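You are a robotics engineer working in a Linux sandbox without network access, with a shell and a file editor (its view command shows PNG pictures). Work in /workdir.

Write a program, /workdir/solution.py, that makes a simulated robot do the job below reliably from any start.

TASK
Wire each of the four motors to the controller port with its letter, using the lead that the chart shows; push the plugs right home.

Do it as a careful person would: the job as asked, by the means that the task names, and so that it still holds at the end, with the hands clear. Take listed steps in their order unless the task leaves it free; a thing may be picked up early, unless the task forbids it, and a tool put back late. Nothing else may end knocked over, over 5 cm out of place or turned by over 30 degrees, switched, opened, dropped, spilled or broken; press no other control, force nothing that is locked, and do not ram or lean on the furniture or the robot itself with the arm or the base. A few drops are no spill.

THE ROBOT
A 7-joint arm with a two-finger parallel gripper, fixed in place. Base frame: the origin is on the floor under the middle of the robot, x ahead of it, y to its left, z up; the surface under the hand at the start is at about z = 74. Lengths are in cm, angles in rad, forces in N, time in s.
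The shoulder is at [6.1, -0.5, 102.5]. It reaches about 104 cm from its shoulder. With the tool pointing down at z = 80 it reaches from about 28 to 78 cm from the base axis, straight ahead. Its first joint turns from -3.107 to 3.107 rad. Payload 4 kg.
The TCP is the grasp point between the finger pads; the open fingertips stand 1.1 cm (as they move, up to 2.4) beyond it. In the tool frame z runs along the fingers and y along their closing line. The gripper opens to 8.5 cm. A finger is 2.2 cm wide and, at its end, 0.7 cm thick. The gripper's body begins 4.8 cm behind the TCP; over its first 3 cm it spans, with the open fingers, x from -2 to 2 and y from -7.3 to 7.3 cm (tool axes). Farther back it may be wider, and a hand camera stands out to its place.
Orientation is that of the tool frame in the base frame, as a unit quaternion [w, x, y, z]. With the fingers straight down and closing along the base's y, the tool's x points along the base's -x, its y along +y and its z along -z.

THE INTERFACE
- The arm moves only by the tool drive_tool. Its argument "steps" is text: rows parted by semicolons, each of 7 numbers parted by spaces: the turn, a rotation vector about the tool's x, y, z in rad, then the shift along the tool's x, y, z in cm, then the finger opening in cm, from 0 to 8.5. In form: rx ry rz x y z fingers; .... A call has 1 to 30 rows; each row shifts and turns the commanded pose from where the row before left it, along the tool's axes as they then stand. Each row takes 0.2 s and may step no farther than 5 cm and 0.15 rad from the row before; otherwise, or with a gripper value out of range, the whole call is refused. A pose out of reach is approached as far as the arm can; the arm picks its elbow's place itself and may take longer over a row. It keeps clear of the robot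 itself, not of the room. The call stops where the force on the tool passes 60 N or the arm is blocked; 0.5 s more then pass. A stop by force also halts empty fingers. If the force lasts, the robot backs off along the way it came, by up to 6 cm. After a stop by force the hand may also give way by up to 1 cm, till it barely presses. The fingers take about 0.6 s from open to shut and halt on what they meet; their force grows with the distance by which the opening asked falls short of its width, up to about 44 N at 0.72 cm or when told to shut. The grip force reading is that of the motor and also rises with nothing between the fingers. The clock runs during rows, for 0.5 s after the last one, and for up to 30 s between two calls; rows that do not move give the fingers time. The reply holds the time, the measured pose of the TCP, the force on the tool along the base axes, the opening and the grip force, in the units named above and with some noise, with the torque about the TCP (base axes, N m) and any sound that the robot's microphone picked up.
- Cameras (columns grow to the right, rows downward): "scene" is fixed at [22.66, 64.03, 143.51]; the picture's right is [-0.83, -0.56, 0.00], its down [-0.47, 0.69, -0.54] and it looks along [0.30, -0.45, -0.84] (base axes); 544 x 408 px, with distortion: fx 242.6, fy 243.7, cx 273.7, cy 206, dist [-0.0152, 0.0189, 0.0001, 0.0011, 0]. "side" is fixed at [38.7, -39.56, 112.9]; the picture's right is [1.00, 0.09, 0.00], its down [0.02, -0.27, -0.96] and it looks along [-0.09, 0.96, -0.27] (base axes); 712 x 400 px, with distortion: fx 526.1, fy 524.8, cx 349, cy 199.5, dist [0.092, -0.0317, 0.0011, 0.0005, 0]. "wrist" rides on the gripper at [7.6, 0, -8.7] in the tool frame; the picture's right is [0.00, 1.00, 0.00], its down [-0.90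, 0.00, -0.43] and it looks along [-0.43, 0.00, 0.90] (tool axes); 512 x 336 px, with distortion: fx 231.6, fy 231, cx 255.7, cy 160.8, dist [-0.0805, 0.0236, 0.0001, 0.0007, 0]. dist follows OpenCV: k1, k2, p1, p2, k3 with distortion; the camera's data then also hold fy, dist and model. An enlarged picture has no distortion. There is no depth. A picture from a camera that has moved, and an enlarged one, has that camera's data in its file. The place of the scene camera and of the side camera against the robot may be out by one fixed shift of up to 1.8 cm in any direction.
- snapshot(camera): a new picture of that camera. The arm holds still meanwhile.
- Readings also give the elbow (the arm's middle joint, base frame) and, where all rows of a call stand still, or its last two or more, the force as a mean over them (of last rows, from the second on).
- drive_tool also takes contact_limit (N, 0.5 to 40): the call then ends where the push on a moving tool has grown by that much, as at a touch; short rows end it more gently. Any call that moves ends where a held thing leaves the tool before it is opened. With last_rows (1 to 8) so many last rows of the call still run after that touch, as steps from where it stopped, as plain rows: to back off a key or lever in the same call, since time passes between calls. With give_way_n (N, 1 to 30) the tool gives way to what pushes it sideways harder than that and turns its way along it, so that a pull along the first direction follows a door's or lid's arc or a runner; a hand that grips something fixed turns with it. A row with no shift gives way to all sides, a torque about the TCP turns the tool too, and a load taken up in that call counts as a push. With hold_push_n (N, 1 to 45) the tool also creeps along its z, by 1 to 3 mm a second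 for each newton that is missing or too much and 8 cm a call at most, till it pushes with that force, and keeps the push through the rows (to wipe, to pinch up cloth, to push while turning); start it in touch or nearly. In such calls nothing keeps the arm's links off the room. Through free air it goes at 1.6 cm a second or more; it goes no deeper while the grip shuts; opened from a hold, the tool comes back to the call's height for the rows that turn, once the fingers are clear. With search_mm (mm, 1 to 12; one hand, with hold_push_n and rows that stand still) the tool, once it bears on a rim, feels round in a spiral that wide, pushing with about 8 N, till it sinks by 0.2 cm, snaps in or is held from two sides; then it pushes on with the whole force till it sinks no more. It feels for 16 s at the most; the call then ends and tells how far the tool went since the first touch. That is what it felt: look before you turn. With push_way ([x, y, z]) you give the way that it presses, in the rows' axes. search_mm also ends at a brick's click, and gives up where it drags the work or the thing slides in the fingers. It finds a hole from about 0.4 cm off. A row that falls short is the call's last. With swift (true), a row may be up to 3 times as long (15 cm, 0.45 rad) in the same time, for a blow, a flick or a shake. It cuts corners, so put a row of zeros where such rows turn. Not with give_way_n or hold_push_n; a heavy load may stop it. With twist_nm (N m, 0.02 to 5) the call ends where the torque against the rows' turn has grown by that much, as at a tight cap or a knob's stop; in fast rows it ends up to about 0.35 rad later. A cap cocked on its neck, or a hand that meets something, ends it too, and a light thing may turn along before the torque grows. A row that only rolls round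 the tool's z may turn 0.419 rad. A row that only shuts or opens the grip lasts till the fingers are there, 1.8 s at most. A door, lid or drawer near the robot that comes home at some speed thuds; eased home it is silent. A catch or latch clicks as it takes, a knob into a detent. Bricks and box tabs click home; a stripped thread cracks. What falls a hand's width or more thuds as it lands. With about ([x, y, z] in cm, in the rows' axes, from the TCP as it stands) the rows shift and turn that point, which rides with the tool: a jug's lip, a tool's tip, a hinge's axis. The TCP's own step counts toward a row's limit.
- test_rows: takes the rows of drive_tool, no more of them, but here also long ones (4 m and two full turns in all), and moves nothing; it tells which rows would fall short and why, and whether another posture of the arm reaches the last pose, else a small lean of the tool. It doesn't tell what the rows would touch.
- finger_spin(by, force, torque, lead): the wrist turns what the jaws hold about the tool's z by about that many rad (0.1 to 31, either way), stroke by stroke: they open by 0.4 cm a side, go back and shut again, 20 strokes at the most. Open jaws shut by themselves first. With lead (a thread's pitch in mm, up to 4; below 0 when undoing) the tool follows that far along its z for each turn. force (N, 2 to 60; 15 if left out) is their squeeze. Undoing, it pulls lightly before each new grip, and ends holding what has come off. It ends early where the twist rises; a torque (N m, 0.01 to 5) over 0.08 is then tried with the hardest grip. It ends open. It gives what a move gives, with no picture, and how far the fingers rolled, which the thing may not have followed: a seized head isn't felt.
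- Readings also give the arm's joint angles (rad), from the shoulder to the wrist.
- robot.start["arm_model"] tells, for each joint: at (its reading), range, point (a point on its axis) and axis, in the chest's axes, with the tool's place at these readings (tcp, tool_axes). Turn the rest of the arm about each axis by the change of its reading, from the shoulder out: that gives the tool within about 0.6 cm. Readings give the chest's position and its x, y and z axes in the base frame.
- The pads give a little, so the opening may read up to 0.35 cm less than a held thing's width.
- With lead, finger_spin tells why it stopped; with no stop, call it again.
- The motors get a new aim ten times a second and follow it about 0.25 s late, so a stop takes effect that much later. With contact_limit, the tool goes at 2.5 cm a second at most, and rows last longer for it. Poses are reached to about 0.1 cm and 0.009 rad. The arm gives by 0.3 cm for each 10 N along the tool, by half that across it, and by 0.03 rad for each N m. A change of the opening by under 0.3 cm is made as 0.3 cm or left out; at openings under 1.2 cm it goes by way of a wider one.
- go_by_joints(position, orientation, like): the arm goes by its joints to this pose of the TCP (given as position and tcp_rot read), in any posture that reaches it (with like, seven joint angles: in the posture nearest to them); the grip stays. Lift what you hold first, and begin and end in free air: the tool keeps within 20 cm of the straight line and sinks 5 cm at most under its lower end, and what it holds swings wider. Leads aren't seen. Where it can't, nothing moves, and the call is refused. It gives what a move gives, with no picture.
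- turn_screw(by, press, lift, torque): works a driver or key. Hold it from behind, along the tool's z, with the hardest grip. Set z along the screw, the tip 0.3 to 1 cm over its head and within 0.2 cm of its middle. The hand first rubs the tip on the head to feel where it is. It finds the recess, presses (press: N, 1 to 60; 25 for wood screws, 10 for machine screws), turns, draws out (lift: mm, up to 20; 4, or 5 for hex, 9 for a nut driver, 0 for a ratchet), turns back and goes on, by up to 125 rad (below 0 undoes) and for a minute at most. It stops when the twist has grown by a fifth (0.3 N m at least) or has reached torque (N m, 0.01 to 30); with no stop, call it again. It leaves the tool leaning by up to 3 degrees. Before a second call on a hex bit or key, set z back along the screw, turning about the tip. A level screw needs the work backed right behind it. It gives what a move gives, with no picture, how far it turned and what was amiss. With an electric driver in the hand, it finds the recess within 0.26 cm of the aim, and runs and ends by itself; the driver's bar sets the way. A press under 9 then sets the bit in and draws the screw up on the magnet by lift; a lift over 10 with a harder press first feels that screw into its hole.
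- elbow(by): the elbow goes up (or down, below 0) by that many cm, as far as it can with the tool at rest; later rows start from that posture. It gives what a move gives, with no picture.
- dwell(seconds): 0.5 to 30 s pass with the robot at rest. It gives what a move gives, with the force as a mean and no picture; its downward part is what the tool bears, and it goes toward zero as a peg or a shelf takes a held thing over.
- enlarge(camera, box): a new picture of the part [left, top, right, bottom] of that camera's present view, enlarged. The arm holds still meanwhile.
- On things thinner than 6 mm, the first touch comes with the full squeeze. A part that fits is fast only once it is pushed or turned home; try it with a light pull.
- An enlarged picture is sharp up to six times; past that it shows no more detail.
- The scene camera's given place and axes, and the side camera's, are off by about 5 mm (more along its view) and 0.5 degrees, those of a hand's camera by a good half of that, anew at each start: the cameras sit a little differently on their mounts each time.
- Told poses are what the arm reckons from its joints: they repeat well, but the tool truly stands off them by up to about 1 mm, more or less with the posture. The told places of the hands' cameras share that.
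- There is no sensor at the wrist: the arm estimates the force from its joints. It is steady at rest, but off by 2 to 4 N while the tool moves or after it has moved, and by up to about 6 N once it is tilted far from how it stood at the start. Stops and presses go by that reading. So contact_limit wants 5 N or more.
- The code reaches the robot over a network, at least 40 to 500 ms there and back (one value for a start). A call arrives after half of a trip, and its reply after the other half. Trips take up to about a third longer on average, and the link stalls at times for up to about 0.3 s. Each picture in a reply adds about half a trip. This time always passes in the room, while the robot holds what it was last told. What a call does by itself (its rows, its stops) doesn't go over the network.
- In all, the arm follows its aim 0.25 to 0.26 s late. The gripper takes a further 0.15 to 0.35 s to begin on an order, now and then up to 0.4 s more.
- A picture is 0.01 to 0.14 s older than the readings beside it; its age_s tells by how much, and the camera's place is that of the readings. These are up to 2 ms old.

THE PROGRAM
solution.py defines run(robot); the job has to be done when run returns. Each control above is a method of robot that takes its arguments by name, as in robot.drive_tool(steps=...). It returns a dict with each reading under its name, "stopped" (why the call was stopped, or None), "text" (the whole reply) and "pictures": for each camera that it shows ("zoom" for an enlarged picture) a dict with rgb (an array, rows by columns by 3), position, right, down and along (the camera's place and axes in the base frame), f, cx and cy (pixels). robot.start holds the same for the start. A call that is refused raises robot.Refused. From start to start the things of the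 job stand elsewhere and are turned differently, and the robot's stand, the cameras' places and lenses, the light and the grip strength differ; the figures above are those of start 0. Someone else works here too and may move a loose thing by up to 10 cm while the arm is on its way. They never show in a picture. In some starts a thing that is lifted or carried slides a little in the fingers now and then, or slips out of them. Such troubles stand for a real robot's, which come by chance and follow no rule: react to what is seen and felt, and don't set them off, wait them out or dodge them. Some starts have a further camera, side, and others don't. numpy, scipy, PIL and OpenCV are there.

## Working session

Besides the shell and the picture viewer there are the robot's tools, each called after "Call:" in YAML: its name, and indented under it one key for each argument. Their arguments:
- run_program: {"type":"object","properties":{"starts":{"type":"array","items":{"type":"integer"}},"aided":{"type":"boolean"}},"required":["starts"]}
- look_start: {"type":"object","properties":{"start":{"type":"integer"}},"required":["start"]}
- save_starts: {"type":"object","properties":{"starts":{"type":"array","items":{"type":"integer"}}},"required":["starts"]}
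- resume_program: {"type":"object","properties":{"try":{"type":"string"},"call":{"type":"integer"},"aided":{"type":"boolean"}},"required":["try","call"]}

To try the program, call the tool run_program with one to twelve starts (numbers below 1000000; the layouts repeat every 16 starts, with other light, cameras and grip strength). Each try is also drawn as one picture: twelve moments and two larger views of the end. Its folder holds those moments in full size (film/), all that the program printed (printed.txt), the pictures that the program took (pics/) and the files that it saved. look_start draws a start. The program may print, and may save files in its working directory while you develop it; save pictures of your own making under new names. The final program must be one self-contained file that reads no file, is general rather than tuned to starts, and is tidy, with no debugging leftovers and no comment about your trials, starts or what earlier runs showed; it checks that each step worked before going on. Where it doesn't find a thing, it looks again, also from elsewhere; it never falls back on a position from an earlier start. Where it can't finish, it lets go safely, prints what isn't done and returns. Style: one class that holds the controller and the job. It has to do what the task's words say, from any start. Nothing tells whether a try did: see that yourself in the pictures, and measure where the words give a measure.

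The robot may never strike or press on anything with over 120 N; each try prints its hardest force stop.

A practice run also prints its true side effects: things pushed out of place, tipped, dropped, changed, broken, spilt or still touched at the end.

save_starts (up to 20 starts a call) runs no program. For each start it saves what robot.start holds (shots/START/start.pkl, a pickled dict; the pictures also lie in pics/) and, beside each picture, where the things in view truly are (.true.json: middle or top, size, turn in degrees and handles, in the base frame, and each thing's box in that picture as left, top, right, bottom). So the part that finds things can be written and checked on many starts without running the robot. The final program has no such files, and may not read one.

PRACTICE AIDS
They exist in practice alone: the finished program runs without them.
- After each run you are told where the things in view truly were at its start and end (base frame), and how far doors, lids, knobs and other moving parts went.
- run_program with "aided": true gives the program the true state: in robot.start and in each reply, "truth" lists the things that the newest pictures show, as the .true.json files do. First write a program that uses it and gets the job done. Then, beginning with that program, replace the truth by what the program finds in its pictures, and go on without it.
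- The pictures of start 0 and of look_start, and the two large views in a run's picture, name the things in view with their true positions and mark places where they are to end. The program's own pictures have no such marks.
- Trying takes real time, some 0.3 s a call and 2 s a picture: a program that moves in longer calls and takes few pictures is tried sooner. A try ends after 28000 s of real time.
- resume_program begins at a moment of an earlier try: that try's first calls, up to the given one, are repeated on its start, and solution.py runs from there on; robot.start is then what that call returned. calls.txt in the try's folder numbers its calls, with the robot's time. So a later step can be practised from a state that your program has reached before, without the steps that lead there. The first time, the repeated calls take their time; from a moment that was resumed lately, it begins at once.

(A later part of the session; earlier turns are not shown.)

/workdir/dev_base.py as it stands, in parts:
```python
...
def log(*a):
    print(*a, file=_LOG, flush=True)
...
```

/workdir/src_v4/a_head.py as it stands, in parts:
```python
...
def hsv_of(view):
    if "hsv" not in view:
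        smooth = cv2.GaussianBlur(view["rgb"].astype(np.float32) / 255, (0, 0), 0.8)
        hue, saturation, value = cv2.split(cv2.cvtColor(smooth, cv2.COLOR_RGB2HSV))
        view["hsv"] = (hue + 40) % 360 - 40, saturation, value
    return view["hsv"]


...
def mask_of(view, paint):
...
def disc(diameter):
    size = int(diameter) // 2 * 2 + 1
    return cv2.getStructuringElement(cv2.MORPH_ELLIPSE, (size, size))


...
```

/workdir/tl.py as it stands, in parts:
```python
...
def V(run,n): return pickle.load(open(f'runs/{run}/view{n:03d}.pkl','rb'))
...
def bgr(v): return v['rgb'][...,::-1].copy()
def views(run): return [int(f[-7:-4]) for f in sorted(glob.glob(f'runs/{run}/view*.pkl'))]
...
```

```bash
cd /workdir && cat src/d_work.py src/z_run.py
```

```text
    # ------------------------------------------------------------------------ choosing a plug

    def filled(self, colour):
        return [index for index in self.pairs[colour] if index in self.home]

    def empty(self, colour):
        return [index for index in self.pairs[colour] if index not in self.home]

    def span(self, colour):
        """The least and the greatest y of a lead's sockets."""
        return np.sort(SOCKETS[self.pairs[colour], 1])

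    def y_of(self, plug):
        return local(self.rail, plug[0])[1]

    def loose_plugs(self, views, colour):
        """The plugs of a lead that are not in a socket, from left to right."""
        plugs = spot_plugs(views, colour, self.rail, *BENCH_GRID)
        eye = views[0]["pose"][0]
        for index in self.filled(colour):
            way = unit(place(self.sockets[index], BODY_MIDDLE) - eye)
            plugs = [p for p in plugs if np.linalg.norm(np.cross(place(p, BODY_MIDDLE) - eye, way)) > 1.3]
        return sorted(plugs[:len(self.empty(colour))], key=self.y_of, reverse=True)

    def survey(self):
        """The loose plugs of each unfinished lead; looks from further places while some are missing."""
        loose = {colour: [] for colour in filter(self.empty, COLOURS)}
        height, width = self.lens["rgb"].shape[:2]
        self.opening, self.overview = WIDE, []
        if self.is_contorted():
            self.take_posture(self.posture)
        for x, y in ((-12, 0), (-14, 24), (-14, -24), (-22, 0)):
            self.travel(self.over_rail(x, y, 31))
            views = [self.enlarge("wrist", (left * width, 0, (left + 0.54) * width, 0.64 * height)) for left in (0, 0.46)]
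            self.overview += views
            for colour in loose:
                if len(loose[colour]) < len(self.empty(colour)):
                    loose[colour] = max(loose[colour], self.loose_plugs(views, colour), key=len)
            if sum(map(len, loose.values())) == len(SOCKETS) - len(self.home):
                break
        return loose

    def is_clear(self, hand):
        """Whether the hand can come down to a pose without meeting the rail or a seated plug."""
        x, y, z = local(self.rail, place(hand, hand_hull(AJAR))).T
        beside = np.abs(y) < 29.5
        top = np.select([x > 5, beside & (x > 0.9), beside & (x > -0.25), beside & (x > -0.8)], [30, 9.0, 7.2, 1.5])
        for index in self.home:
            top = np.maximum(top, 5.0 * ((x > -4.5) & (np.abs(y - SOCKETS[index, 1]) < 1.0)))
        return bool(np.all(z > top - 0.3))

    def farthest_lead(self, loose):
        """The lead that lies outermost on the side away from its sockets, and so has to cross the others."""
        lead_over = {}
        for colour, plugs in loose.items():
            away = -np.sign(self.span(colour).sum())
            own = [away * self.y_of(plug) for plug in plugs]
            others = [away * self.y_of(plug) for other in loose if other != colour for plug in loose[other]]
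            if not self.filled(colour) and own and np.mean(own) > 6:
                lead_over[colour] = max(own) - max(others, default=0) + 6
        return max((colour for colour in lead_over if lead_over[colour] > 0), key=lead_over.get, default=None)

    def burial(self, colour, loose):
        """How much it would hinder the loose plugs of other leads if this one were wired over them."""
        low, high = self.span(colour)
        cost = 0
        for other in loose.keys() - {colour}:
            nested = low < self.span(other).mean() < high and np.ptp(self.span(other)) < high - low
            cost += sum(low - 3.5 < self.y_of(plug) < high + 3.5 for plug in loose[other]) * (1 if nested else 3)
        return cost

    def trouble(self, colour, plug):
        """How much speaks against taking a plug where it lies."""
        awkward = not (34 < np.linalg.norm(plug[0][:2]) < 82 and self.is_clear(grasp_of(plug, LEANS[0])))
        top, beside = crowding(self.overview[:2], colour, plug)
        return 2.5 * self.setbacks[colour] + 5 * awkward + min(7, 50 * top + 5 * beside)

    def moves(self, loose):
        """All that could be done next: its cost, the lead, the plug, its socket if any, and the plug's ways."""
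        crosser = self.farthest_lead(loose)
        if crosser:
            away = -np.sign(self.span(crosser).sum())
            port = min(self.pairs[crosser], key=lambda index: abs(SOCKETS[index, 1]))
            plugs = sorted(loose[crosser], key=lambda plug: -away * self.y_of(plug))
            for rank, plug in enumerate(plugs):
                cost = self.trouble(crosser, plug) + 9 * rank + 14 * (len(loose) > 1)
                yield cost, crosser, plug, port, self.ways_over(plug, port) + [self.way_in(port)]
            if len(loose) > 1 and away * self.y_of(plugs[-1]) < OUTSIDE:
                rank = int(away * self.y_of(plugs[0]) > ASIDE - 7)
                ways = [[self.plug_at(-13, away * (y - 11 * rank), CARRY_Z - 2)] for y in (ASIDE, ASIDE - 5)]
                yield self.trouble(crosser, plugs[rank]), crosser, plugs[rank], None, ways
            else:
                loose = {colour: plugs for colour, plugs in loose.items() if colour != crosser}
        for colour in sorted(loose.keys() - {crosser}):
            sockets, plugs = self.empty(colour), loose[colour]
            cost = 4 * (len(sockets) - len(plugs)) + (0 if self.filled(colour) else 2 + self.burial(colour, loose))
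            if not plugs:
                yield cost + 12 + 2.5 * self.setbacks[colour], colour, None, None, []
            if len(plugs) == 1:
                sockets = [min(sockets, key=lambda index: abs(SOCKETS[index, 1] - self.y_of(plugs[0])))]
            trip = np.mean([SOCKETS[index, 1] - self.y_of(plug) for index, plug in zip(sockets, plugs)] or [0])
            for side, (index, plug) in enumerate(zip(sockets, plugs)):
                trails = len(plugs) == 2 and (trip > 0) == (side == 1)
                detour = (0.02 + 0.1 * trails) * abs(trip)
                yield cost + detour + self.trouble(colour, plug), colour, plug, index, [self.way_in(index)]

    def free_spots(self, colour):
        """Places in front of the rail that a loose plug of a lead can reach, and the room around each."""
        xs, ys = np.arange(-24, -1, 0.2), np.arange(-50, 50, 0.2)
        cells = place(self.rail, lattice(xs, ys, [BODY[2] / 2])[:, :, 0])
        taken = cover(self.overview, [c for c in COLOURS if c != colour], cells) > 0.2
        room = 0.2 * cv2.distanceTransform(np.uint8(~taken), cv2.DIST_L2, 5)
        usable = (np.abs(xs + 12.5) < 4.5)[:, None] & (np.abs(ys) < ASIDE)
        for index in self.filled(colour):
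            usable &= np.abs(np.linalg.norm(cells - self.sockets[index][0], axis=2) - 19) < 8
        return cells[usable], np.minimum(room[usable], 4.0)

    # ------------------------------------------------------------------------ the ways of a plug

    def plug_at(self, x, y, z):
        """The pose of a plug that points at the rail, given in the rail's frame."""
        return chain(self.rail, lying(np.array([x, y, z]), 0.0))

    def aloft(self, x, y, z, more_tilt):
        """The same high up, tilted the more the farther out it is, which keeps the wrist within easy reach."""
        position, rotation = self.plug_at(x, y, z)
        tilt = np.clip((np.linalg.norm(position[:2]) - 58) / 31, -0.3, 0.7) + more_tilt
        return position, turn(tilt * unit(np.cross(position, EZ))) @ rotation

    def before(self, index, gap, rise=0.0):
        """The pose of a plug whose tip stands off a socket."""
        return chain(self.sockets[index], (np.array([-TIP[0] - gap, 0, rise]), np.eye(3)))

    def lifted(self, plug):
        """A plug's pose when it has been lifted above the leads and is clear of the rail."""
        return raised(shifted(plug, -max(0.0, local(self.rail, plug[0])[0] + 4) * self.rail[1][:, 0]), CARRY_Z)

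    def way_in(self, index):
        return [raised(self.before(index, 3.5), CARRY_Z), self.before(index, 1.8)]

    def ways_over(self, plug, index):
        """Ways that draw a lead out sideways, hoist it over the others and lay its far plug down beyond them."""
        side = np.sign(self.y_of(plug))
        out = side * np.clip(abs(self.y_of(plug)), 39, ASIDE)
        high = [*np.linspace([-13, out, HOIST_Z], [-11, -37 * side, HOIST_Z], 4), [-11, -37 * side, HOIST_Z - 9]]
        return [[self.plug_at(-13, out, CARRY_Z), *(self.aloft(*point, more_tilt) for point in high),
                 self.plug_at(-9, -14 * side, 20), *self.way_in(index)] for more_tilt in (0.0, 0.3)]

    def plan(self, plug, ways):
        """The lean with which the arm can take the plug, and the first way that it can then go; or None."""
        leans = [lean for lean in LEANS if self.is_clear(grasp_of(plug, lean))]
        fitting = int(wrap(heading(plug[1][:, 0]) - heading(plug[0])) < 0)
        for posture in (None, fitting, 1 - fitting) if leans else ():
            if posture is not None:
                self.take_posture(posture)
            for way, lean in itertools.product(ways, leans):
                grasp = grasp_of(plug, lean)
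                path = [self.lifted(plug), *way, chain(way[-1], (3.8 * EX, np.eye(3)))]
                if self.can_reach(shifted(grasp, 9 * EZ), grasp, *(chain(p, chain(inverse(plug), grasp)) for p in path)):
                    return lean, way
        return None

    def carry(self, held, way):
        """Takes the held plug along a way; only where its lead hangs clear does it go at full pace."""
        self.move(shifted(self.hand, 0.6 * EZ))
        last = chain(self.hand, held)
        for pose in (self.lifted(last), *way):
            hangs_clear = min(last[0][2], pose[0][2]) > BENCH_Z + HOIST_Z - 1
            goal, last = chain(pose, inverse(held)), pose
            if not (self.move(goal, step=2.2) if hangs_clear else self.ease(goal)):
                return False
        return self.is_holding()

    # ------------------------------------------------------------------------ taking a plug

    def look_down_on(self, point, radius):
        return self.look_at(point + box_points([-radius, -radius, 0], [radius, radius, 0], 99))

    def measure_plug(self, colour, plug, lean):
        """A loose plug's pose from two close looks, and those views; None if it isn't there."""
        middle = place(plug, BODY_MIDDLE)
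        self.opening = AJAR
        self.travel(shifted(grasp_of(plug, lean), 11 * EZ + 2 * plug[1][:, 0]))
        views = [self.look_down_on(middle, 4.2)]
        span = np.arange(-5, 5, 0.05)
        found = spot_plugs(views, colour, (np.array([*middle[:2], BENCH_Z]), np.eye(3)), span, span)
        closest = min(found, key=lambda p: np.linalg.norm(place(p, BODY_MIDDLE) - middle), default=None)
        if closest is None or closest[1][:, 0] @ plug[1][:, 0] < 0.85:
            return None
        plug, _ = fit_plug(views, colour, closest, [0.5, 0.5, 0.1, 0.2, 0.05, 0.3])
        if not self.is_clear(grasp_of(plug, lean)):
            return plug, views
        middle, slanted = place(plug, BODY_MIDDLE), []
        for side in (-7, 7):
            pose = shifted(grasp_of(plug, lean), 11 * EZ + side * plug[1][:, 1])
            if self.is_clear(pose):
                self.move(pose)
                slanted.append(self.look_down_on(middle, 2.6))
        self.move(shifted(grasp_of(plug, lean), 11 * EZ), shifted(grasp_of(plug, lean), 5.5 * EZ))
        views.append(self.look_down_on(middle, 2.6))
        plug, quality = fit_plug(views + slanted, colour, plug, [0.5, 0.5, 0.2, 0.3, 0.15, 0.2])
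        x, y, z = place(plug, BODY_MIDDLE)
        if z < BENCH_Z + BODY[2] / 2 + 0.18 and abs(plug[1][2, 0]) < 0.05:
            plug = lying(np.array([x, y, BENCH_Z + BODY[2] / 2]), heading(plug[1][:, 0]))
        return (plug, views) if quality > 0.3 else None

    def look_at_held(self, held, beyond=0.0):
        corners = box_points([-BODY[0] - 0.5, -1, -0.8], [TIP[0] + beyond, 1, 0.6], 99)
        return self.look_at(place(chain(self.hand, held), corners))

    @staticmethod
    def held_in(view, colour, held, spread, reaches=REACHES, tip_within=0.0):
        """The gripped plug's pose in the hand as the view shows it, and the share of its outline seen."""
        plug, quality = fit_plug([view], colour, chain(view["hand"], held), spread, reaches, True, tip_within)
        return chain(inverse(view["hand"]), plug), quality

    def come_down(self, pose):
        """Lowers the open hand to a pose, unless it meets something first."""
        if self.move(shifted(pose, EZ), step=0.5, contact_limit=8):
            self.settle(pose, 0.12, step=0.25, contact_limit=8)
        return self.is_at(pose, 0.3, 0.04)

    def take(self, colour, plug, grasp):
        """Grips a plug; gives its pose in the hand, or None with the hand open and clear again."""
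        if self.come_down(grasp):
            self.set_fingers(0.0)
            if abs(self.reading["width"] - BODY[1]) < 0.15:
                square = lying(place(plug, BODY_MIDDLE), yaw_of(self.hand[1]), np.arcsin(-plug[1][2, 0]))
                held = chain(inverse(self.hand), square)
                spread = 0.3, 0.4, 0.03, 0.002, 0.015, 0.005
                held, quality = self.held_in(self.look_at_held(held), colour, held, spread, tip_within=0.15)
                if quality > 0.4 and is_sound(held):
                    return held
        self.let_go()
        return None

    def is_holding(self):
        return abs(self.reading["width"] - BODY[1]) < 0.25

    def still_held(self, view, colour, held):
        """The plug's pose in the hand after any slip, or None if it can't be made out."""
        options = [self.held_in(view, colour, held, (0.02, 0.02, 0.005, 0.002, 0.005, 0.002), (0.08,)),
                   self.held_in(view, colour, held, (0.2, 0.02, 0.2, 0.002, 0.1, 0.002), (0.7, *REACHES))]
        held, quality = options[options[1][1] > options[0][1] + 0.08]
        return held if quality > 0.4 else None

    def put_down(self, colour, held):
        """Lays the held plug on a free part of the bench and lets go."""
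        if self.is_holding():
            spots, room = self.free_spots(colour)
            middle = place(chain(self.hand, held), BODY_MIDDLE)
            spot = spots[np.argmax(room - 0.15 * np.linalg.norm(spots - middle, axis=1))]
            back = max(0.0, local(self.rail, middle)[0] + 4.5) * self.rail[1][:, 0]
            self.move(shifted(self.hand, -back), step=0.3, contact_limit=30)
            above = chain(self.plug_at(*local(self.rail, spot)[:2], CARRY_Z - 2), inverse(held))
            self.ease(shifted(self.hand, max(0.0, above[0][2] - self.hand[0][2]) * EZ), above)
            drop = place(chain(self.hand, held), BODY_MIDDLE)[2] - spot[2] - 0.15
            self.move(shifted(self.hand, -drop * EZ), step=0.4, contact_limit=8)
        self.let_go()

    # ------------------------------------------------------------------------ freeing a plug

    def cable_hand(self, grip):
        """The hand's pose for a grip on a cable, or None if the hand has no room there."""
        yaw = heading(grip[1][:, 0])
        yaw += np.pi * (grip[1][:, 0] @ self.rail[1][:, 0] < 0)
        hand = np.array([*grip[0][:2], BENCH_Z + FINGER_END + 0.08]), hand_down(yaw)
        return hand if self.is_clear(hand) else None

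    def grip_cable(self, colour, grips):
        """Grips the cable at the first of the places where that works."""
        tried = []
        for grip in grips:
            hand = self.cable_hand(grip)
            if len(tried) > 5 or hand is None or any(np.linalg.norm(grip[0] - other) < 2 for other in tried):
                continue
            tried.append(grip[0])
            if not self.can_reach(shifted(hand, 9 * EZ), hand):
                continue
            self.opening = AJAR - 0.4
            self.travel(shifted(hand, 9 * EZ))
            span = np.arange(-2.5, 2.5, 0.05)
            close = cable_grips([self.look_down_on(grip[0], 4)], colour, shifted(grip, -0.25 * EZ), span, span)
            hand = close and self.cable_hand(min(close, key=lambda other: np.linalg.norm(other[0] - grip[0])))
            if hand and self.move(shifted(hand, 6 * EZ)):
                if self.come_down(hand):
                    self.set_fingers(0.0)
                    if 0.1 < self.reading["width"] < 0.45:
                        return True
                self.let_go()
        return False

    def is_enclosed(self, point):
        """Whether a point lies within the loop of a wired lead."""
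        x, y, _ = local(self.rail, point)
        spans = [self.span(colour) for colour in COLOURS if not self.empty(colour)]
        return any(low - 1 < y < high + 1 and x > 0.5 * (high - low) - 25 for low, high in spans)

    def tug(self, colour, plug):
        """Draws a plug that can't be taken where it is, or isn't seen, into the open by its cable."""
        ends = [self.sockets[index][0] for index in self.filled(colour)]
        grips = [grip for grip in cable_grips(self.overview[:2], colour, self.rail, *BENCH_GRID)
                 if all(np.linalg.norm(grip[0] - end) > 11 for end in ends)]
        if not grips:
            return
        if plug is None:
            anchor = ends[0] if ends else place(self.rail, [-12, 0, 0])
            stuck = max((grip[0] for grip in grips), key=lambda point: np.linalg.norm(point - anchor))
            path = stuck[None]
        else:
            stuck, path = place(plug, BODY_MIDDLE), follow_cable(self.overview[:2], colour, plug)

        def drawback(grip):
            away = np.linalg.norm(path - grip[0], axis=1)
            along = 0.5 * abs(away.argmin() - 2) if away.min() < 0.5 else 16 + away.min()
            repeats = sum(np.linalg.norm((point - grip[0])[:2]) < 2.5 for point in self.tugged)
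            return along + 8 * self.is_enclosed(grip[0]) + 8 * repeats

        if not self.grip_cable(colour, sorted(grips, key=drawback)):
            return
        start = self.hand
        self.tugged.append(start[0])
        spots, room = self.free_spots(colour)
        shifts = (spots - stuck) * [1, 1, 0]
        lengths = np.linalg.norm(shifts, axis=1)
        outward = unit((start[0] - stuck) * [1, 1, 0] + 1e-6)
        merit = room - 0.12 * np.abs(lengths - 7) + 1.5 * shifts @ outward / (lengths + 1) - 3 * (lengths < 3)
        merit -= np.maximum(0, np.abs(local(self.rail, start[0] + shifts)[:, 0] + 17) - 11)
        for end in ends:
            slack = LEAD_LENGTH - 1.3 * np.linalg.norm(start[0] - stuck)
            merit -= np.maximum(0, np.linalg.norm(start[0] + shifts - end, axis=1) - slack)
        shift = shifts[np.argmax(merit)]
        self.move(shifted(start, 0.6 * EZ))
        self.ease(shifted(start, 3 * EZ + 2.5 * outward * (plug is not None)), shifted(start, shift + 5.5 * EZ))
        self.move(raised(self.hand, FINGER_END + 0.8), step=0.5, contact_limit=8)
        self.let_go()

    # ------------------------------------------------------------------------ plugging in

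    def locate_socket(self, view, index):
        """Puts a socket's place right from a close view of it."""
        middle, rotation = self.sockets[index]
        pixel = find_socket(view, middle, rotation, index in MOTORS, 0.4)
        if pixel is not None:
            eye, way = view["pose"][0], unit(rays(view, pixel))
            self.sockets[index] = eye + way * ((middle - eye) @ way), rotation

    def push(self, force, feel):
        """Pushes the held plug straight into the socket, up to a force; tells whether it snapped in."""
        before, inward = len(self.heard), self.rail[1][:, 0]
        if feel:
            self.move(shifted(self.hand, 1.2 * inward), step=0.12, contact_limit=6)
            self.drive([np.zeros(7)] * 3, hold_push_n=22, search_mm=4, push_way=(inward @ self.hand[1]).tolist())
        if "snap" not in self.heard[before:]:
            self.move(shifted(self.hand, 3.5 * inward), step=0.12, contact_limit=force)
        return self.heard[before:][-1:] == ["snap"]

    def plug_in(self, colour, held, index):
        """Lines the held plug up with a socket and pushes it home, or else lays it down."""
        for rise, force, feel in PUSHES:
            if not self.is_at(chain(self.before(index, 1.8), inverse(held)), 0.4, 0.05):
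                self.move(chain(self.before(index, 1.8), inverse(held)), step=0.4, contact_limit=30)
            view = self.look_at_held(held, 2.6)
            seen = self.still_held(view, colour, held) if self.is_holding() else None
            held = seen or held
            if seen is None or not is_sound(held):
                break
            self.locate_socket(view, index)
            self.settle(chain(self.before(index, 0.35, rise), inverse(held)), 0.05, step=0.4, contact_limit=SNAG)
            snapped = self.push(force, feel)
            gap = front_gap(self.look_at_held(held), colour, self.sockets[index])
            if snapped or (gap is not None and gap < 0.02):
                self.home[index] = colour
                self.let_go()
                return True
        self.put_down(colour, held)
        return False

    def convey(self, colour, plug, index, ways):
        """Takes a plug to its socket, or sets it aside if none is given; where it can't, it makes that easier."""
        planned = plug and self.plan(plug, ways)
        if not planned:
            self.tug(colour, plug)
            return False
        lean, way = planned
        measured = self.measure_plug(colour, plug, lean)
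        if measured is None:
            if self.setbacks[colour] % 3 == 2:
                self.tug(colour, plug)
            return False
        plug, views = measured
        top, beside = crowding(views, colour, plug)
        grasp = grasp_of(plug, lean, over_cable=beside > 0.02)
        held = top < 0.05 and self.is_clear(grasp) and self.take(colour, plug, grasp)
        if not held:
            self.tug(colour, plug)
            return False
        arrived = self.carry(held, way)
        if arrived and index is not None:
            return self.plug_in(colour, held, index)
        self.put_down(colour, held)
        return arrived

    def standing_out(self, view, index):
        """How far a plug stands out of its socket; None if it is gone."""
        colour, socket = self.home[index], self.sockets[index]
        top = place(socket, box_points([-2.4, -0.5, BODY[2] / 2], [-1.4, 0.5, BODY[2] / 2], 0.1))
        return (front_gap(view, colour, socket) or 0.0) if cover([view], [colour], top).mean() > 0.3 else None

    def inspect(self):
        """Looks at the seated plugs and pushes home any that stands out; tells whether all were in order."""
        self.heard.clear()
        faults = {}
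        for group in (MOTORS[:2], PORTS, MOTORS[2:]):
            seated = [index for index in group if index in self.home]
            if seated:
                self.opening = WIDE
                self.travel(self.facing(place(self.rail, SOCKETS[list(group)].mean(axis=0)), 23, 0.0, 0.2))
                corners = box_points([-4, -1.5, 0], [1, 1.5, 0], 9)
                view = self.look_at(place(self.rail, SOCKETS[list(group), None] + corners))
                gaps = {index: self.standing_out(view, index) for index in seated}
                faults.update({index: gap for index, gap in gaps.items() if gap is None or gap > 0.2})
        for index, gap in faults.items():
            colour = self.home.pop(index)
            if gap is not None:
                plug = self.before(index, gap - TIP[0])
                grasp = grasp_of(plug, LEANS[0])
                self.opening = AJAR
                self.travel(shifted(grasp, 4 * EZ))
                held = self.take(colour, plug, grasp)
                if held:
                    self.plug_in(colour, held, index)
        return not faults

    # ------------------------------------------------------------------------ the job

    def wire_all(self):
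        for _ in range(ROUNDS):
            if len(self.home) == len(SOCKETS) or "pop" in self.heard:
                if self.inspect() and len(self.home) == len(SOCKETS):
                    return
                continue
            _, colour, plug, index, ways = min(self.moves(self.survey()), key=lambda move: move[0])
            self.setbacks[colour] = 0 if self.convey(colour, plug, index, ways) else self.setbacks[colour] + 1
        raise RuntimeError("no tries are left")

    def work(self):
        try:
            self.find_rail()
            self.measure_rail()
            self.read_chart()
            self.wire_all()
        except (RuntimeError, self.robot.Refused) as problem:
            unfinished = list(filter(self.empty, COLOURS)) if self.pairs else COLOURS
            print(f"Not finished: {problem}. Leads that are not wired: {', '.join(unfinished) or 'none'}.")
            self.let_go()
        if self.rail:
            self.travel(self.over_rail(-10, 0, 28))


def run(robot):
    Wiring(robot).work()
```

```bash
cd /workdir && cat tl.py t_c.py dev_base.py dev_t2.py ed.py; ls runs | tail -40
```

```text
import pickle,sys,time,glob
exec(open('src/a_head.py').read()); exec(open('src/b_plug.py').read())
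from mont import mont
np.set_printoptions(precision=2, suppress=True, linewidth=200)
def V(run,n): return pickle.load(open(f'runs/{run}/view{n:03d}.pkl','rb'))
def S(run,n=None):
    fs=sorted(glob.glob(f'runs/{run}/state*.pkl')); fs=[f for f in fs if n is None or int(f[-7:-4])<=n] or fs[:1]
    return pickle.load(open(fs[-1],'rb'))
def bgr(v): return v['rgb'][...,::-1].copy()
def views(run): return [int(f[-7:-4]) for f in sorted(glob.glob(f'runs/{run}/view*.pkl'))]
def draw(v,pl,col,im=None):
    im=bgr(v) if im is None else im
    if pl is None:
        cs,_=cv2.findContours(mask_of(v,col),cv2.RETR_LIST,cv2.CHAIN_APPROX_NONE); cv2.drawContours(im,cs,-1,(0,0,0),1)
    else:
        for _,pts,_ in plug_outline(v,pl,col):
            for u in project(v,place(pl,pts)): cv2.circle(im,np.int32(u.round()),1,(255,0,255),-1)
    return im
def ang(R): return np.degrees(Rotation.from_matrix(R).as_euler('ZYX')[::-1]).round(1)
def rough(v,col):
    c=on_plane(v,np.array(v['rgb'].shape[1::-1])/2,np.array([0,0,74.6]),EZ); span=np.arange(-5,5,.05)
    return min(spot_plugs([v],col,(np.array([*c[:2],74.]),np.eye(3)),span,span),key=lambda p:np.linalg.norm(p[0]-c))
exec(open('src/c_job.py').read()+open('src/d_work.py').read())
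def W(run,n=None):
    w=Wiring.__new__(Wiring); w.__dict__.update(S(run,n)); return w
exec(open('tl.py').read())
import re
def stats(v,pts):
    h,s,val=hsv_of(v); return np.array([np.median(sample(v,a,pts)) for a in (h,s,val)])
for run in sorted(set(f.split('/')[1] for f in glob.glob('runs/02[1256]_*/log.txt')+glob.glob('runs/030_*/log.txt'))):
    w=W(run); vs=views(run); res={c:[] for c in COLOURS}; bench=[]
    for l in open(f'runs/{run}/log.txt'):
        if l.startswith('CONVEY'): col=l.split()[3]; n0=int(l.split()[1][1:])
        m=re.match(r'  #(\d+) measured \[(.*?)\] rpy \[(.*?)\]',l)
        if m:
            p=chain(w.rail,lying(np.array(m[2].split(),float),np.radians(float(m[3].split()[2]))))
            for k in vs:
                if n0<k<=int(m[1]):
                    v=V(run,k); res[col].append(stats(v,place(p,box_points([-2.2,-.5,.6],[-.4,.5,.6],.2))))
                    bench.append(stats(v,place(p,box_points([-2.2,2,-.6],[-.4,2.5,-.6],.2))))
    b=np.array(bench); o=run[2:]+' bench h%d-%d s%.2f-%.2f v%.2f-%.2f'%(*np.percentile(b[:,0],(3,97)),*np.percentile(b[:,1],(0,100)),b[:,2].min(),b[:,2].max())
    for c in COLOURS:
        a=np.array(res[c]); o+=' | %s %d..%d s%.2f'%(c[0],a[:,0].min(),a[:,0].max(),a[:,1].min())
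    print(o)
v=V('021_start12',233); h,s,val=hsv_of(v); print([ (a[200,258].round(2),a[200,330].round(2),a[200,225].round(2)) for a in (h,s,val)], v['rgb'][200,258], v['rgb'][200,330])

# ======================= development wrapper (not in the final file) =======================
import pickle, time, traceback
np.set_printoptions(precision=2, suppress=True, linewidth=200)
_LOG = open('log.txt', 'w')
def log(*a):
    print(*a, file=_LOG, flush=True)
class Spy:
    def __init__(s, r): s.r = r; s.start = r.start; s.Refused = r.Refused; s.n = 0; s.truth = r.start.get('truth'); s.pic = 0
    def __getattr__(s, name):
        def call(**kw):
            s.n += 1
            try: out = getattr(s.r, name)(**kw)
            except s.r.Refused as e:
                log('   #%d REFUSED' % s.n, name, e); raise
            if out.get('truth'): s.truth = out['truth']
            if 'heard:' in out['text'] and not s.pic: s.pic = 1; log('KEYS', [k for k in out if k != 'truth'], repr(out.get('heard')))
            if name == 'test_rows':
                if 'short' in out['text']: log('   #%d test' % s.n, out['text'][:170])
            elif name != 'enlarge':
                extra = [l for l in out['text'].split('\n') if not l.startswith(('clock', 'position', 'tcp_rot', 'force', 'mean force', 'torque', 'width', 'gripper_force', 'joint', 'elbow', 'chest', 'truth', 'stops so far'))]
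                if extra or out['stopped'] or VERBOSE: log('   #%d' % s.n, name[:5], out.get('clock'), out.get('position'), out.get('force'), out.get('width'), np.array(out.get('joint angles', [])), str(extra).replace('the force on the tool changed by as much as was asked', 'contact').split('; the comm')[0][:200])
            return out
        return call
VERBOSE = False
def resumed(robot, state):
    spy = Spy(robot); spy.start = dict(spy.dwell(seconds=0.5)); spy.start['pictures'] = {c: spy.snapshot(camera=c)['pictures'][c] for c in ('scene', 'wrist')}
    Dev.story = ['']; w = Dev(spy); w.__dict__.update(pickle.load(open('/workdir/runs/' + state, 'rb'))); w.story = ['']
    return w
ROUNDS = 24
def ang(R): return np.degrees(Rotation.from_matrix(R).as_euler('ZYX')[::-1]).round(1)
class Dev(Wiring):
    def rp(self, pose):
        p = chain(inverse(self.rail), pose); return '%s rpy %s' % (place(p, BODY_MIDDLE), ang(p[1]))
    def enlarge(self, camera, box=None):
        v = super().enlarge(camera, box); v['n'] = self.robot.n
        pickle.dump({k: v[k] for k in ('rgb', 'pose', 'f', 'centre', 'hand', 'n') if k in v}, open('view%03d.pkl' % v['n'], 'wb')); return v
    def dump(self):
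        pickle.dump({k: v for k, v in self.__dict__.items() if k not in ('robot', 'overview', 'reading', 'lens', 'rng')}, open('state%03d.pkl' % self.robot.n, 'wb'))
    def read_chart(self):
        super().read_chart(); log('rail', self.rail[0], ang(self.rail[1]), self.pairs); self.dump()
    def survey(self):
        out = super().survey(); log('  #%d seen' % self.robot.n, ' '.join(c[0] + str([np.array([*local(self.rail, place(p, BODY_MIDDLE))[:2], ang(self.rail[1].T @ p[1])[2]]).round().astype(int).tolist() for p in ps]).replace(' ', '') for c, ps in out.items())); return out
    def moves(self, loose):
        out = list(super().moves(loose)); log('  costs', ' '.join('%s%s:%.1f' % (m[1][0], m[3], m[0]) for m in sorted(out, key=lambda m: m[0]))); return out
    def convey(self, colour, plug, index, ways):
        log('CONVEY #%d t=%s' % (self.robot.n, self.reading['clock']), colour, index, plug and self.rp(plug)); self.dump(); self.story.append(colour[0] + ('>' if index is None else str(index)))
        ok = super().convey(colour, plug, index, ways); log('  ->', 'OK' if ok else 'FAILED'); self.story[-1] += '' if ok else '!'; return ok
    def take_posture(self, p):
        super().take_posture(p); log('  posture', p, np.array(self.reading['joint angles'])); self.story[-1] += 'P'
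    def plan(self, plug, ways):
        out = super().plan(plug, ways); k = out and [w is out[1] for w in ways].index(True); log('  lean', out and out[0], 'way', k); self.story[-1] += '(noplan)' if not out else ('^' if len(out[1]) > 3 else '') + ("'" * k); return out
    def measure_plug(self, colour, plug, lean):
        out = super().measure_plug(colour, plug, lean); c = out and np.array(crowding(out[1], colour, out[0]))
        log('  #%d measured' % self.robot.n, out and self.rp(out[0]), c); self.story[-1] += '(unseen)' if not out else '(top)' if c[0] >= 0.05 else '~' if c[1] > 0.02 else ''; return out
    def carry(self, held, way):
        out = super().carry(held, way); self.story[-1] += '' if out else '(stopped)'; return out
    def let_go(self):
        super().let_go(); self.story[-1] += '' if self.hand[0][2] > BENCH_Z + 13 else '(HOOKED)'
    def take(self, *a):
        out = super().take(*a); self.story[-1] += '' if out else '(notake)'; return out
    def held_in(self, view, colour, held, *a, **k):
        out = super().held_in(view, colour, held, *a, **k); log('  #%d held' % self.robot.n, out[0][0], ang(out[0][1] @ np.diag([-1, 1, -1])), 'q %.2f w %.2f' % (out[1], self.reading['width']), self.reading['gripper_force']); return out
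    def locate_socket(self, view, index):
        old = self.sockets[index]; super().locate_socket(view, index); log('  socket', old is not self.sockets[index], local(old, self.sockets[index][0])); self.cur = index
    def still_held(self, view, colour, held):
        self.held = super().still_held(view, colour, held)
        if self.held is None or np.linalg.norm(self.held[0] - held[0]) > 0.06: self.story[-1] += '(slip)'; log('  SLIP', self.held and local(held, self.held[0]), self.held and ang(held[1].T @ self.held[1]), self.true_plug(colour, self.held or held))
        return self.held
    def true_plug(self, colour, held):
        t = self.robot.truth or []; t = t['things'] if isinstance(t, dict) else t; p = chain(self.hand, held)
        t = [o for o in t if o['name'] == colour + ' plug' and np.linalg.norm(o['centre'] - p[0]) < 4]
        return [(local(p, o['centre']), o.get('tilt')) for o in t]
    def push(self, force, feel):
        self.dump(); a = chain(inverse(self.sockets[self.cur]), chain(self.hand, self.held)); n = self.robot.n; ok = super().push(force, feel)
        log('  #%d push' % n, force, 'from', a[0], ang(a[1]), 'to', local(self.sockets[self.cur], chain(self.hand, self.held)[0]), 'SNAP' if ok else 'stall'); self.story[-1] += '+' if ok else '-'; return ok
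    def put_down(self, *a):
        log('  #%d PUTDOWN w' % self.robot.n, self.reading['width']); self.story[-1] += 'v' if self.is_holding() else '(lost)'; super().put_down(*a)
    def tug(self, colour, plug):
        log('  #%d TUG' % self.robot.n, colour, plug and self.rp(plug)); self.story[-1] += '(tug)'; self.dump(); super().tug(colour, plug); log('  #%d tug ends at' % self.robot.n, local(self.rail, self.hand[0]))
    def grip_cable(self, colour, grips):
        out = super().grip_cable(colour, grips); log('  #%d cable' % self.robot.n, len(grips), out, local(self.rail, self.hand[0]), self.reading['width']); self.story[-1] += '' if out else '(nocable)'; return out
    def inspect(self):
        log('INSPECT #%d' % self.robot.n); self.story.append('I'); out = super().inspect(); self.story[-1] += '' if out else '!'; return out
_fg = front_gap
def front_gap(*a):
    g = _fg(*a); log('  gap', g and round(g, 2)); return g
def run(robot):
    Dev.story = ['']
    w = Dev(Spy(robot))
    try: w.work(); w.enlarge('wrist')
    except Exception: log(traceback.format_exc()); print('CRASH')
    print(' '.join(w.story)); log('STORY', ' '.join(w.story))
def sub(f, a, b):
    s = open(f).read(); assert s.count(a) == 1, (f, a, s.count(a)); open(f, 'w').write(s.replace(a, b))
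A, B, C, D = ('src/' + n for n in ('a_head.py', 'b_plug.py', 'c_job.py', 'd_work.py'))
010_start6
011_start3
011_start6
012_start6
013_start6
014_start3
015_start3
015_start6
016_start3
017_start6
018_start6
019_start6
020_start6
021_start0
021_start12
021_start3
021_start7
022_start0
022_start3
023_start0
024_start0
025_start1
025_start2
025_start4
025_start5
025_start6
025_start8
026_start10
026_start11
026_start13
026_start14
026_start15
026_start9
027_start13
028_start13
029_start13
030_start15
030_start2
030_start6
030_start9
```

```bash
cd /workdir && cat > t_b.py <<'E'
exec(open('tl.py').read())
runs=sorted(set(f.split('/')[1] for f in glob.glob('runs/02[1256]_*/log.txt')+glob.glob('runs/030_*/log.txt')))
worst=[]
for run in runs:
    vs=views(run); out=[]
    for n in vs[::3]:
        v=V(run,n); h,s,val=hsv_of(v)
        old=(h>213)&(h<240)&(s>.56)&(val>.12)
        new=(h>205)&(h<240)&(s>.52)&(val>.12)
        extra=new&~(cv2.dilate(np.uint8(old),disc(7))>0)
        out.append((extra.mean(),n,np.median(val[extra]) if extra.any() else 0,np.median(h[extra]) if extra.any() else 0,np.median(s[extra]) if extra.any() else 0))
    out.sort(reverse=True)
    print(run,' | '.join('#%d %.3f v%.2f h%d s%.2f'%(o[1],o[0],*o[2:]) for o in out[:3]))
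E
python3 t_b.py
```

```text
021_start0 #27 0.003 v0.53 h212 s0.53 | #30 0.002 v0.52 h212 s0.53 | #16 0.002 v0.27 h212 s0.53
021_start12 #16 0.026 v0.35 h209 s0.54 | #30 0.024 v0.47 h209 s0.54 | #27 0.021 v0.50 h209 s0.54
021_start3 #27 0.011 v0.38 h211 s0.54 | #30 0.011 v0.41 h211 s0.54 | #43 0.001 v0.34 h225 s0.53
021_start7 #27 0.029 v0.40 h211 s0.55 | #175 0.020 v0.29 h210 s0.53 | #58 0.016 v0.32 h211 s0.53
022_start0 #27 0.005 v0.50 h212 s0.53 | #16 0.003 v0.27 h212 s0.53 | #30 0.002 v0.55 h212 s0.52
022_start3 #27 0.011 v0.38 h211 s0.54 | #30 0.009 v0.41 h211 s0.54 | #41 0.009 v0.89 h212 s0.54
025_start1 #207 0.011 v0.23 h210 s0.53 | #64 0.011 v0.25 h211 s0.53 | #149 0.010 v0.26 h211 s0.54
025_start2 #16 0.089 v0.27 h209 s0.53 | #31 0.012 v0.38 h212 s0.53 | #28 0.009 v0.41 h212 s0.54
025_start4 #28 0.005 v0.63 h211 s0.54 | #257 0.002 v0.40 h225 s0.53 | #293 0.002 v0.37 h224 s0.53
025_start5 #35 0.019 v0.32 h210 s0.54 | #120 0.019 v0.32 h210 s0.54 | #91 0.018 v0.32 h210 s0.54
025_start6 #38 0.023 v0.57 h211 s0.54 | #13 0.004 v0.55 h211 s0.54 | #3 0.002 v0.53 h211 s0.53
025_start8 #16 0.227 v0.30 h208 s0.53 | #175 0.020 v0.33 h210 s0.54 | #35 0.019 v0.34 h210 s0.54
026_start10 #28 0.003 v0.41 h212 s0.54 | #31 0.002 v0.52 h213 s0.54 | #316 0.002 v0.36 h225 s0.53
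026_start11 #16 0.060 v0.34 h207 s0.52 | #279 0.032 v0.30 h208 s0.53 | #28 0.011 v0.43 h210 s0.55
026_start13 #16 0.055 v0.35 h207 s0.52 | #93 0.020 v0.35 h210 s0.54 | #35 0.020 v0.38 h210 s0.54
026_start14 #28 0.005 v0.55 h211 s0.54 | #255 0.001 v0.28 h224 s0.53 | #290 0.001 v0.37 h223 s0.53
026_start15 #28 0.002 v0.43 h213 s0.53 | #262 0.001 v0.12 h207 s0.54 | #3 0.000 v0.61 h223 s0.54
026_start9 #260 0.003 v0.35 h212 s0.53 | #28 0.003 v0.37 h212 s0.54 | #296 0.003 v0.36 h212 s0.53
030_start15 #28 0.002 v0.49 h214 s0.53 | #131 0.001 v0.24 h228 s0.53 | #224 0.000 v0.23 h213 s0.52
030_start2 #16 0.088 v0.26 h209 s0.53 | #125 0.022 v0.26 h209 s0.53 | #258 0.017 v0.23 h210 s0.52
030_start6 #38 0.022 v0.59 h211 s0.54 | #13 0.003 v0.53 h211 s0.53 | #151 0.002 v0.45 h228 s0.53
030_start9 #305 0.005 v0.32 h212 s0.53 | #407 0.003 v0.32 h212 s0.53 | #218 0.003 v0.34 h212 s0.53
```

```bash
cd /workdir && cat > t_b.py <<'E'
exec(open('tl.py').read())
runs=sorted(set(f.split('/')[1] for f in glob.glob('runs/02[1256]_*/log.txt')+glob.glob('runs/030_*/log.txt')))
allb=[];ally=[]
for run in runs:
    vs=views(run); ob=[];oy=[]
    for n in vs[::2]:
        v=V(run,n); h,s,val=hsv_of(v)
        for col,new,o in (('blue',(h>203)&(h<240)&(s>.48)&(val>.93),ob),('yellow',(h>42)&(h<75)&(s>.33)&(val>.93),oy)):
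            extra=new&~(cv2.dilate(mask_of(v,col),disc(5))>0)
            o.append((int(extra.sum()),n,run))
    ob.sort(reverse=True); oy.sort(reverse=True); allb+=ob[:1]; ally+=oy[:1]
    print(run,[o[:2] for o in ob[:3]],[o[:2] for o in oy[:3]])
ims=[]
for lst,col in ((allb,'blue'),(ally,'yellow')):
    for c,n,run in sorted(lst,reverse=True)[:6]:
        v=V(run,n); h,s,val=hsv_of(v)
        new=(h>203)&(h<240)&(s>.48)&(val>.93) if col=='blue' else (h>42)&(h<75)&(s>.33)&(val>.93)
        im=bgr(v); im[new&(mask_of(v,col)==0)]=(255,0,255); ims.append(cv2.resize(im,(400,263)))
cv2.imwrite('v/a.png',np.vstack([np.hstack(ims[i:i+3]) for i in range(0,12,3)]))
E
python3 t_b.py
```

```text
021_start0 [(0, 561), (0, 557), (0, 549)] [(0, 561), (0, 557), (0, 549)]
021_start12 [(1397, 263), (331, 39), (237, 247)] [(1090, 214), (362, 181), (244, 174)]
021_start3 [(340, 39), (134, 175), (113, 31)] [(181, 169), (127, 298), (83, 523)]
021_start7 [(126, 27), (100, 31), (0, 287)] [(8, 158), (0, 287), (0, 283)]
022_start0 [(26, 410), (6, 31), (0, 406)] [(10, 299), (0, 410), (0, 406)]
022_start3 [(1747, 235), (372, 43), (149, 231)] [(421, 209), (50, 219), (47, 114)]
025_start1 [(72, 32), (27, 28), (15, 8)] [(0, 275), (0, 271), (0, 264)]
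025_start2 [(0, 335), (0, 331), (0, 324)] [(0, 335), (0, 331), (0, 324)]
025_start4 [(227, 245), (172, 249), (86, 274)] [(165, 231), (42, 199), (26, 173)]
025_start5 [(412, 247), (250, 279), (148, 32)] [(2738, 130), (1459, 126), (72, 200)]
025_start6 [(37, 38), (6, 83), (0, 284)] [(347, 167), (69, 176), (11, 163)]
025_start8 [(55, 32), (43, 28), (31, 8)] [(551, 185), (106, 160), (76, 154)]
026_start10 [(116, 32), (2, 335), (2, 8)] [(163, 142), (104, 151), (77, 188)]
026_start11 [(168, 32), (41, 28), (13, 8)] [(0, 281), (0, 277), (0, 267)]
026_start13 [(3882, 218), (592, 252), (466, 214)] [(818, 191), (718, 160), (419, 176)]
026_start14 [(659, 251), (231, 247), (163, 242)] [(1724, 226), (337, 236), (156, 204)]
026_start15 [(4, 8), (2, 28), (0, 300)] [(291, 210), (166, 206), (93, 216)]
026_start9 [(48, 32), (30, 273), (0, 334)] [(0, 334), (0, 330), (0, 321)]
030_start15 [(53, 32), (12, 28), (0, 461)] [(1895, 208), (462, 202), (17, 218)]
030_start2 [(0, 387), (0, 383), (0, 376)] [(0, 387), (0, 383), (0, 376)]
030_start6 [(101, 38), (43, 131), (19, 363)] [(507, 237), (18, 233), (13, 287)]
030_start9 [(42, 32), (0, 475), (0, 471)] [(0, 475), (0, 471), (0, 461)]
```

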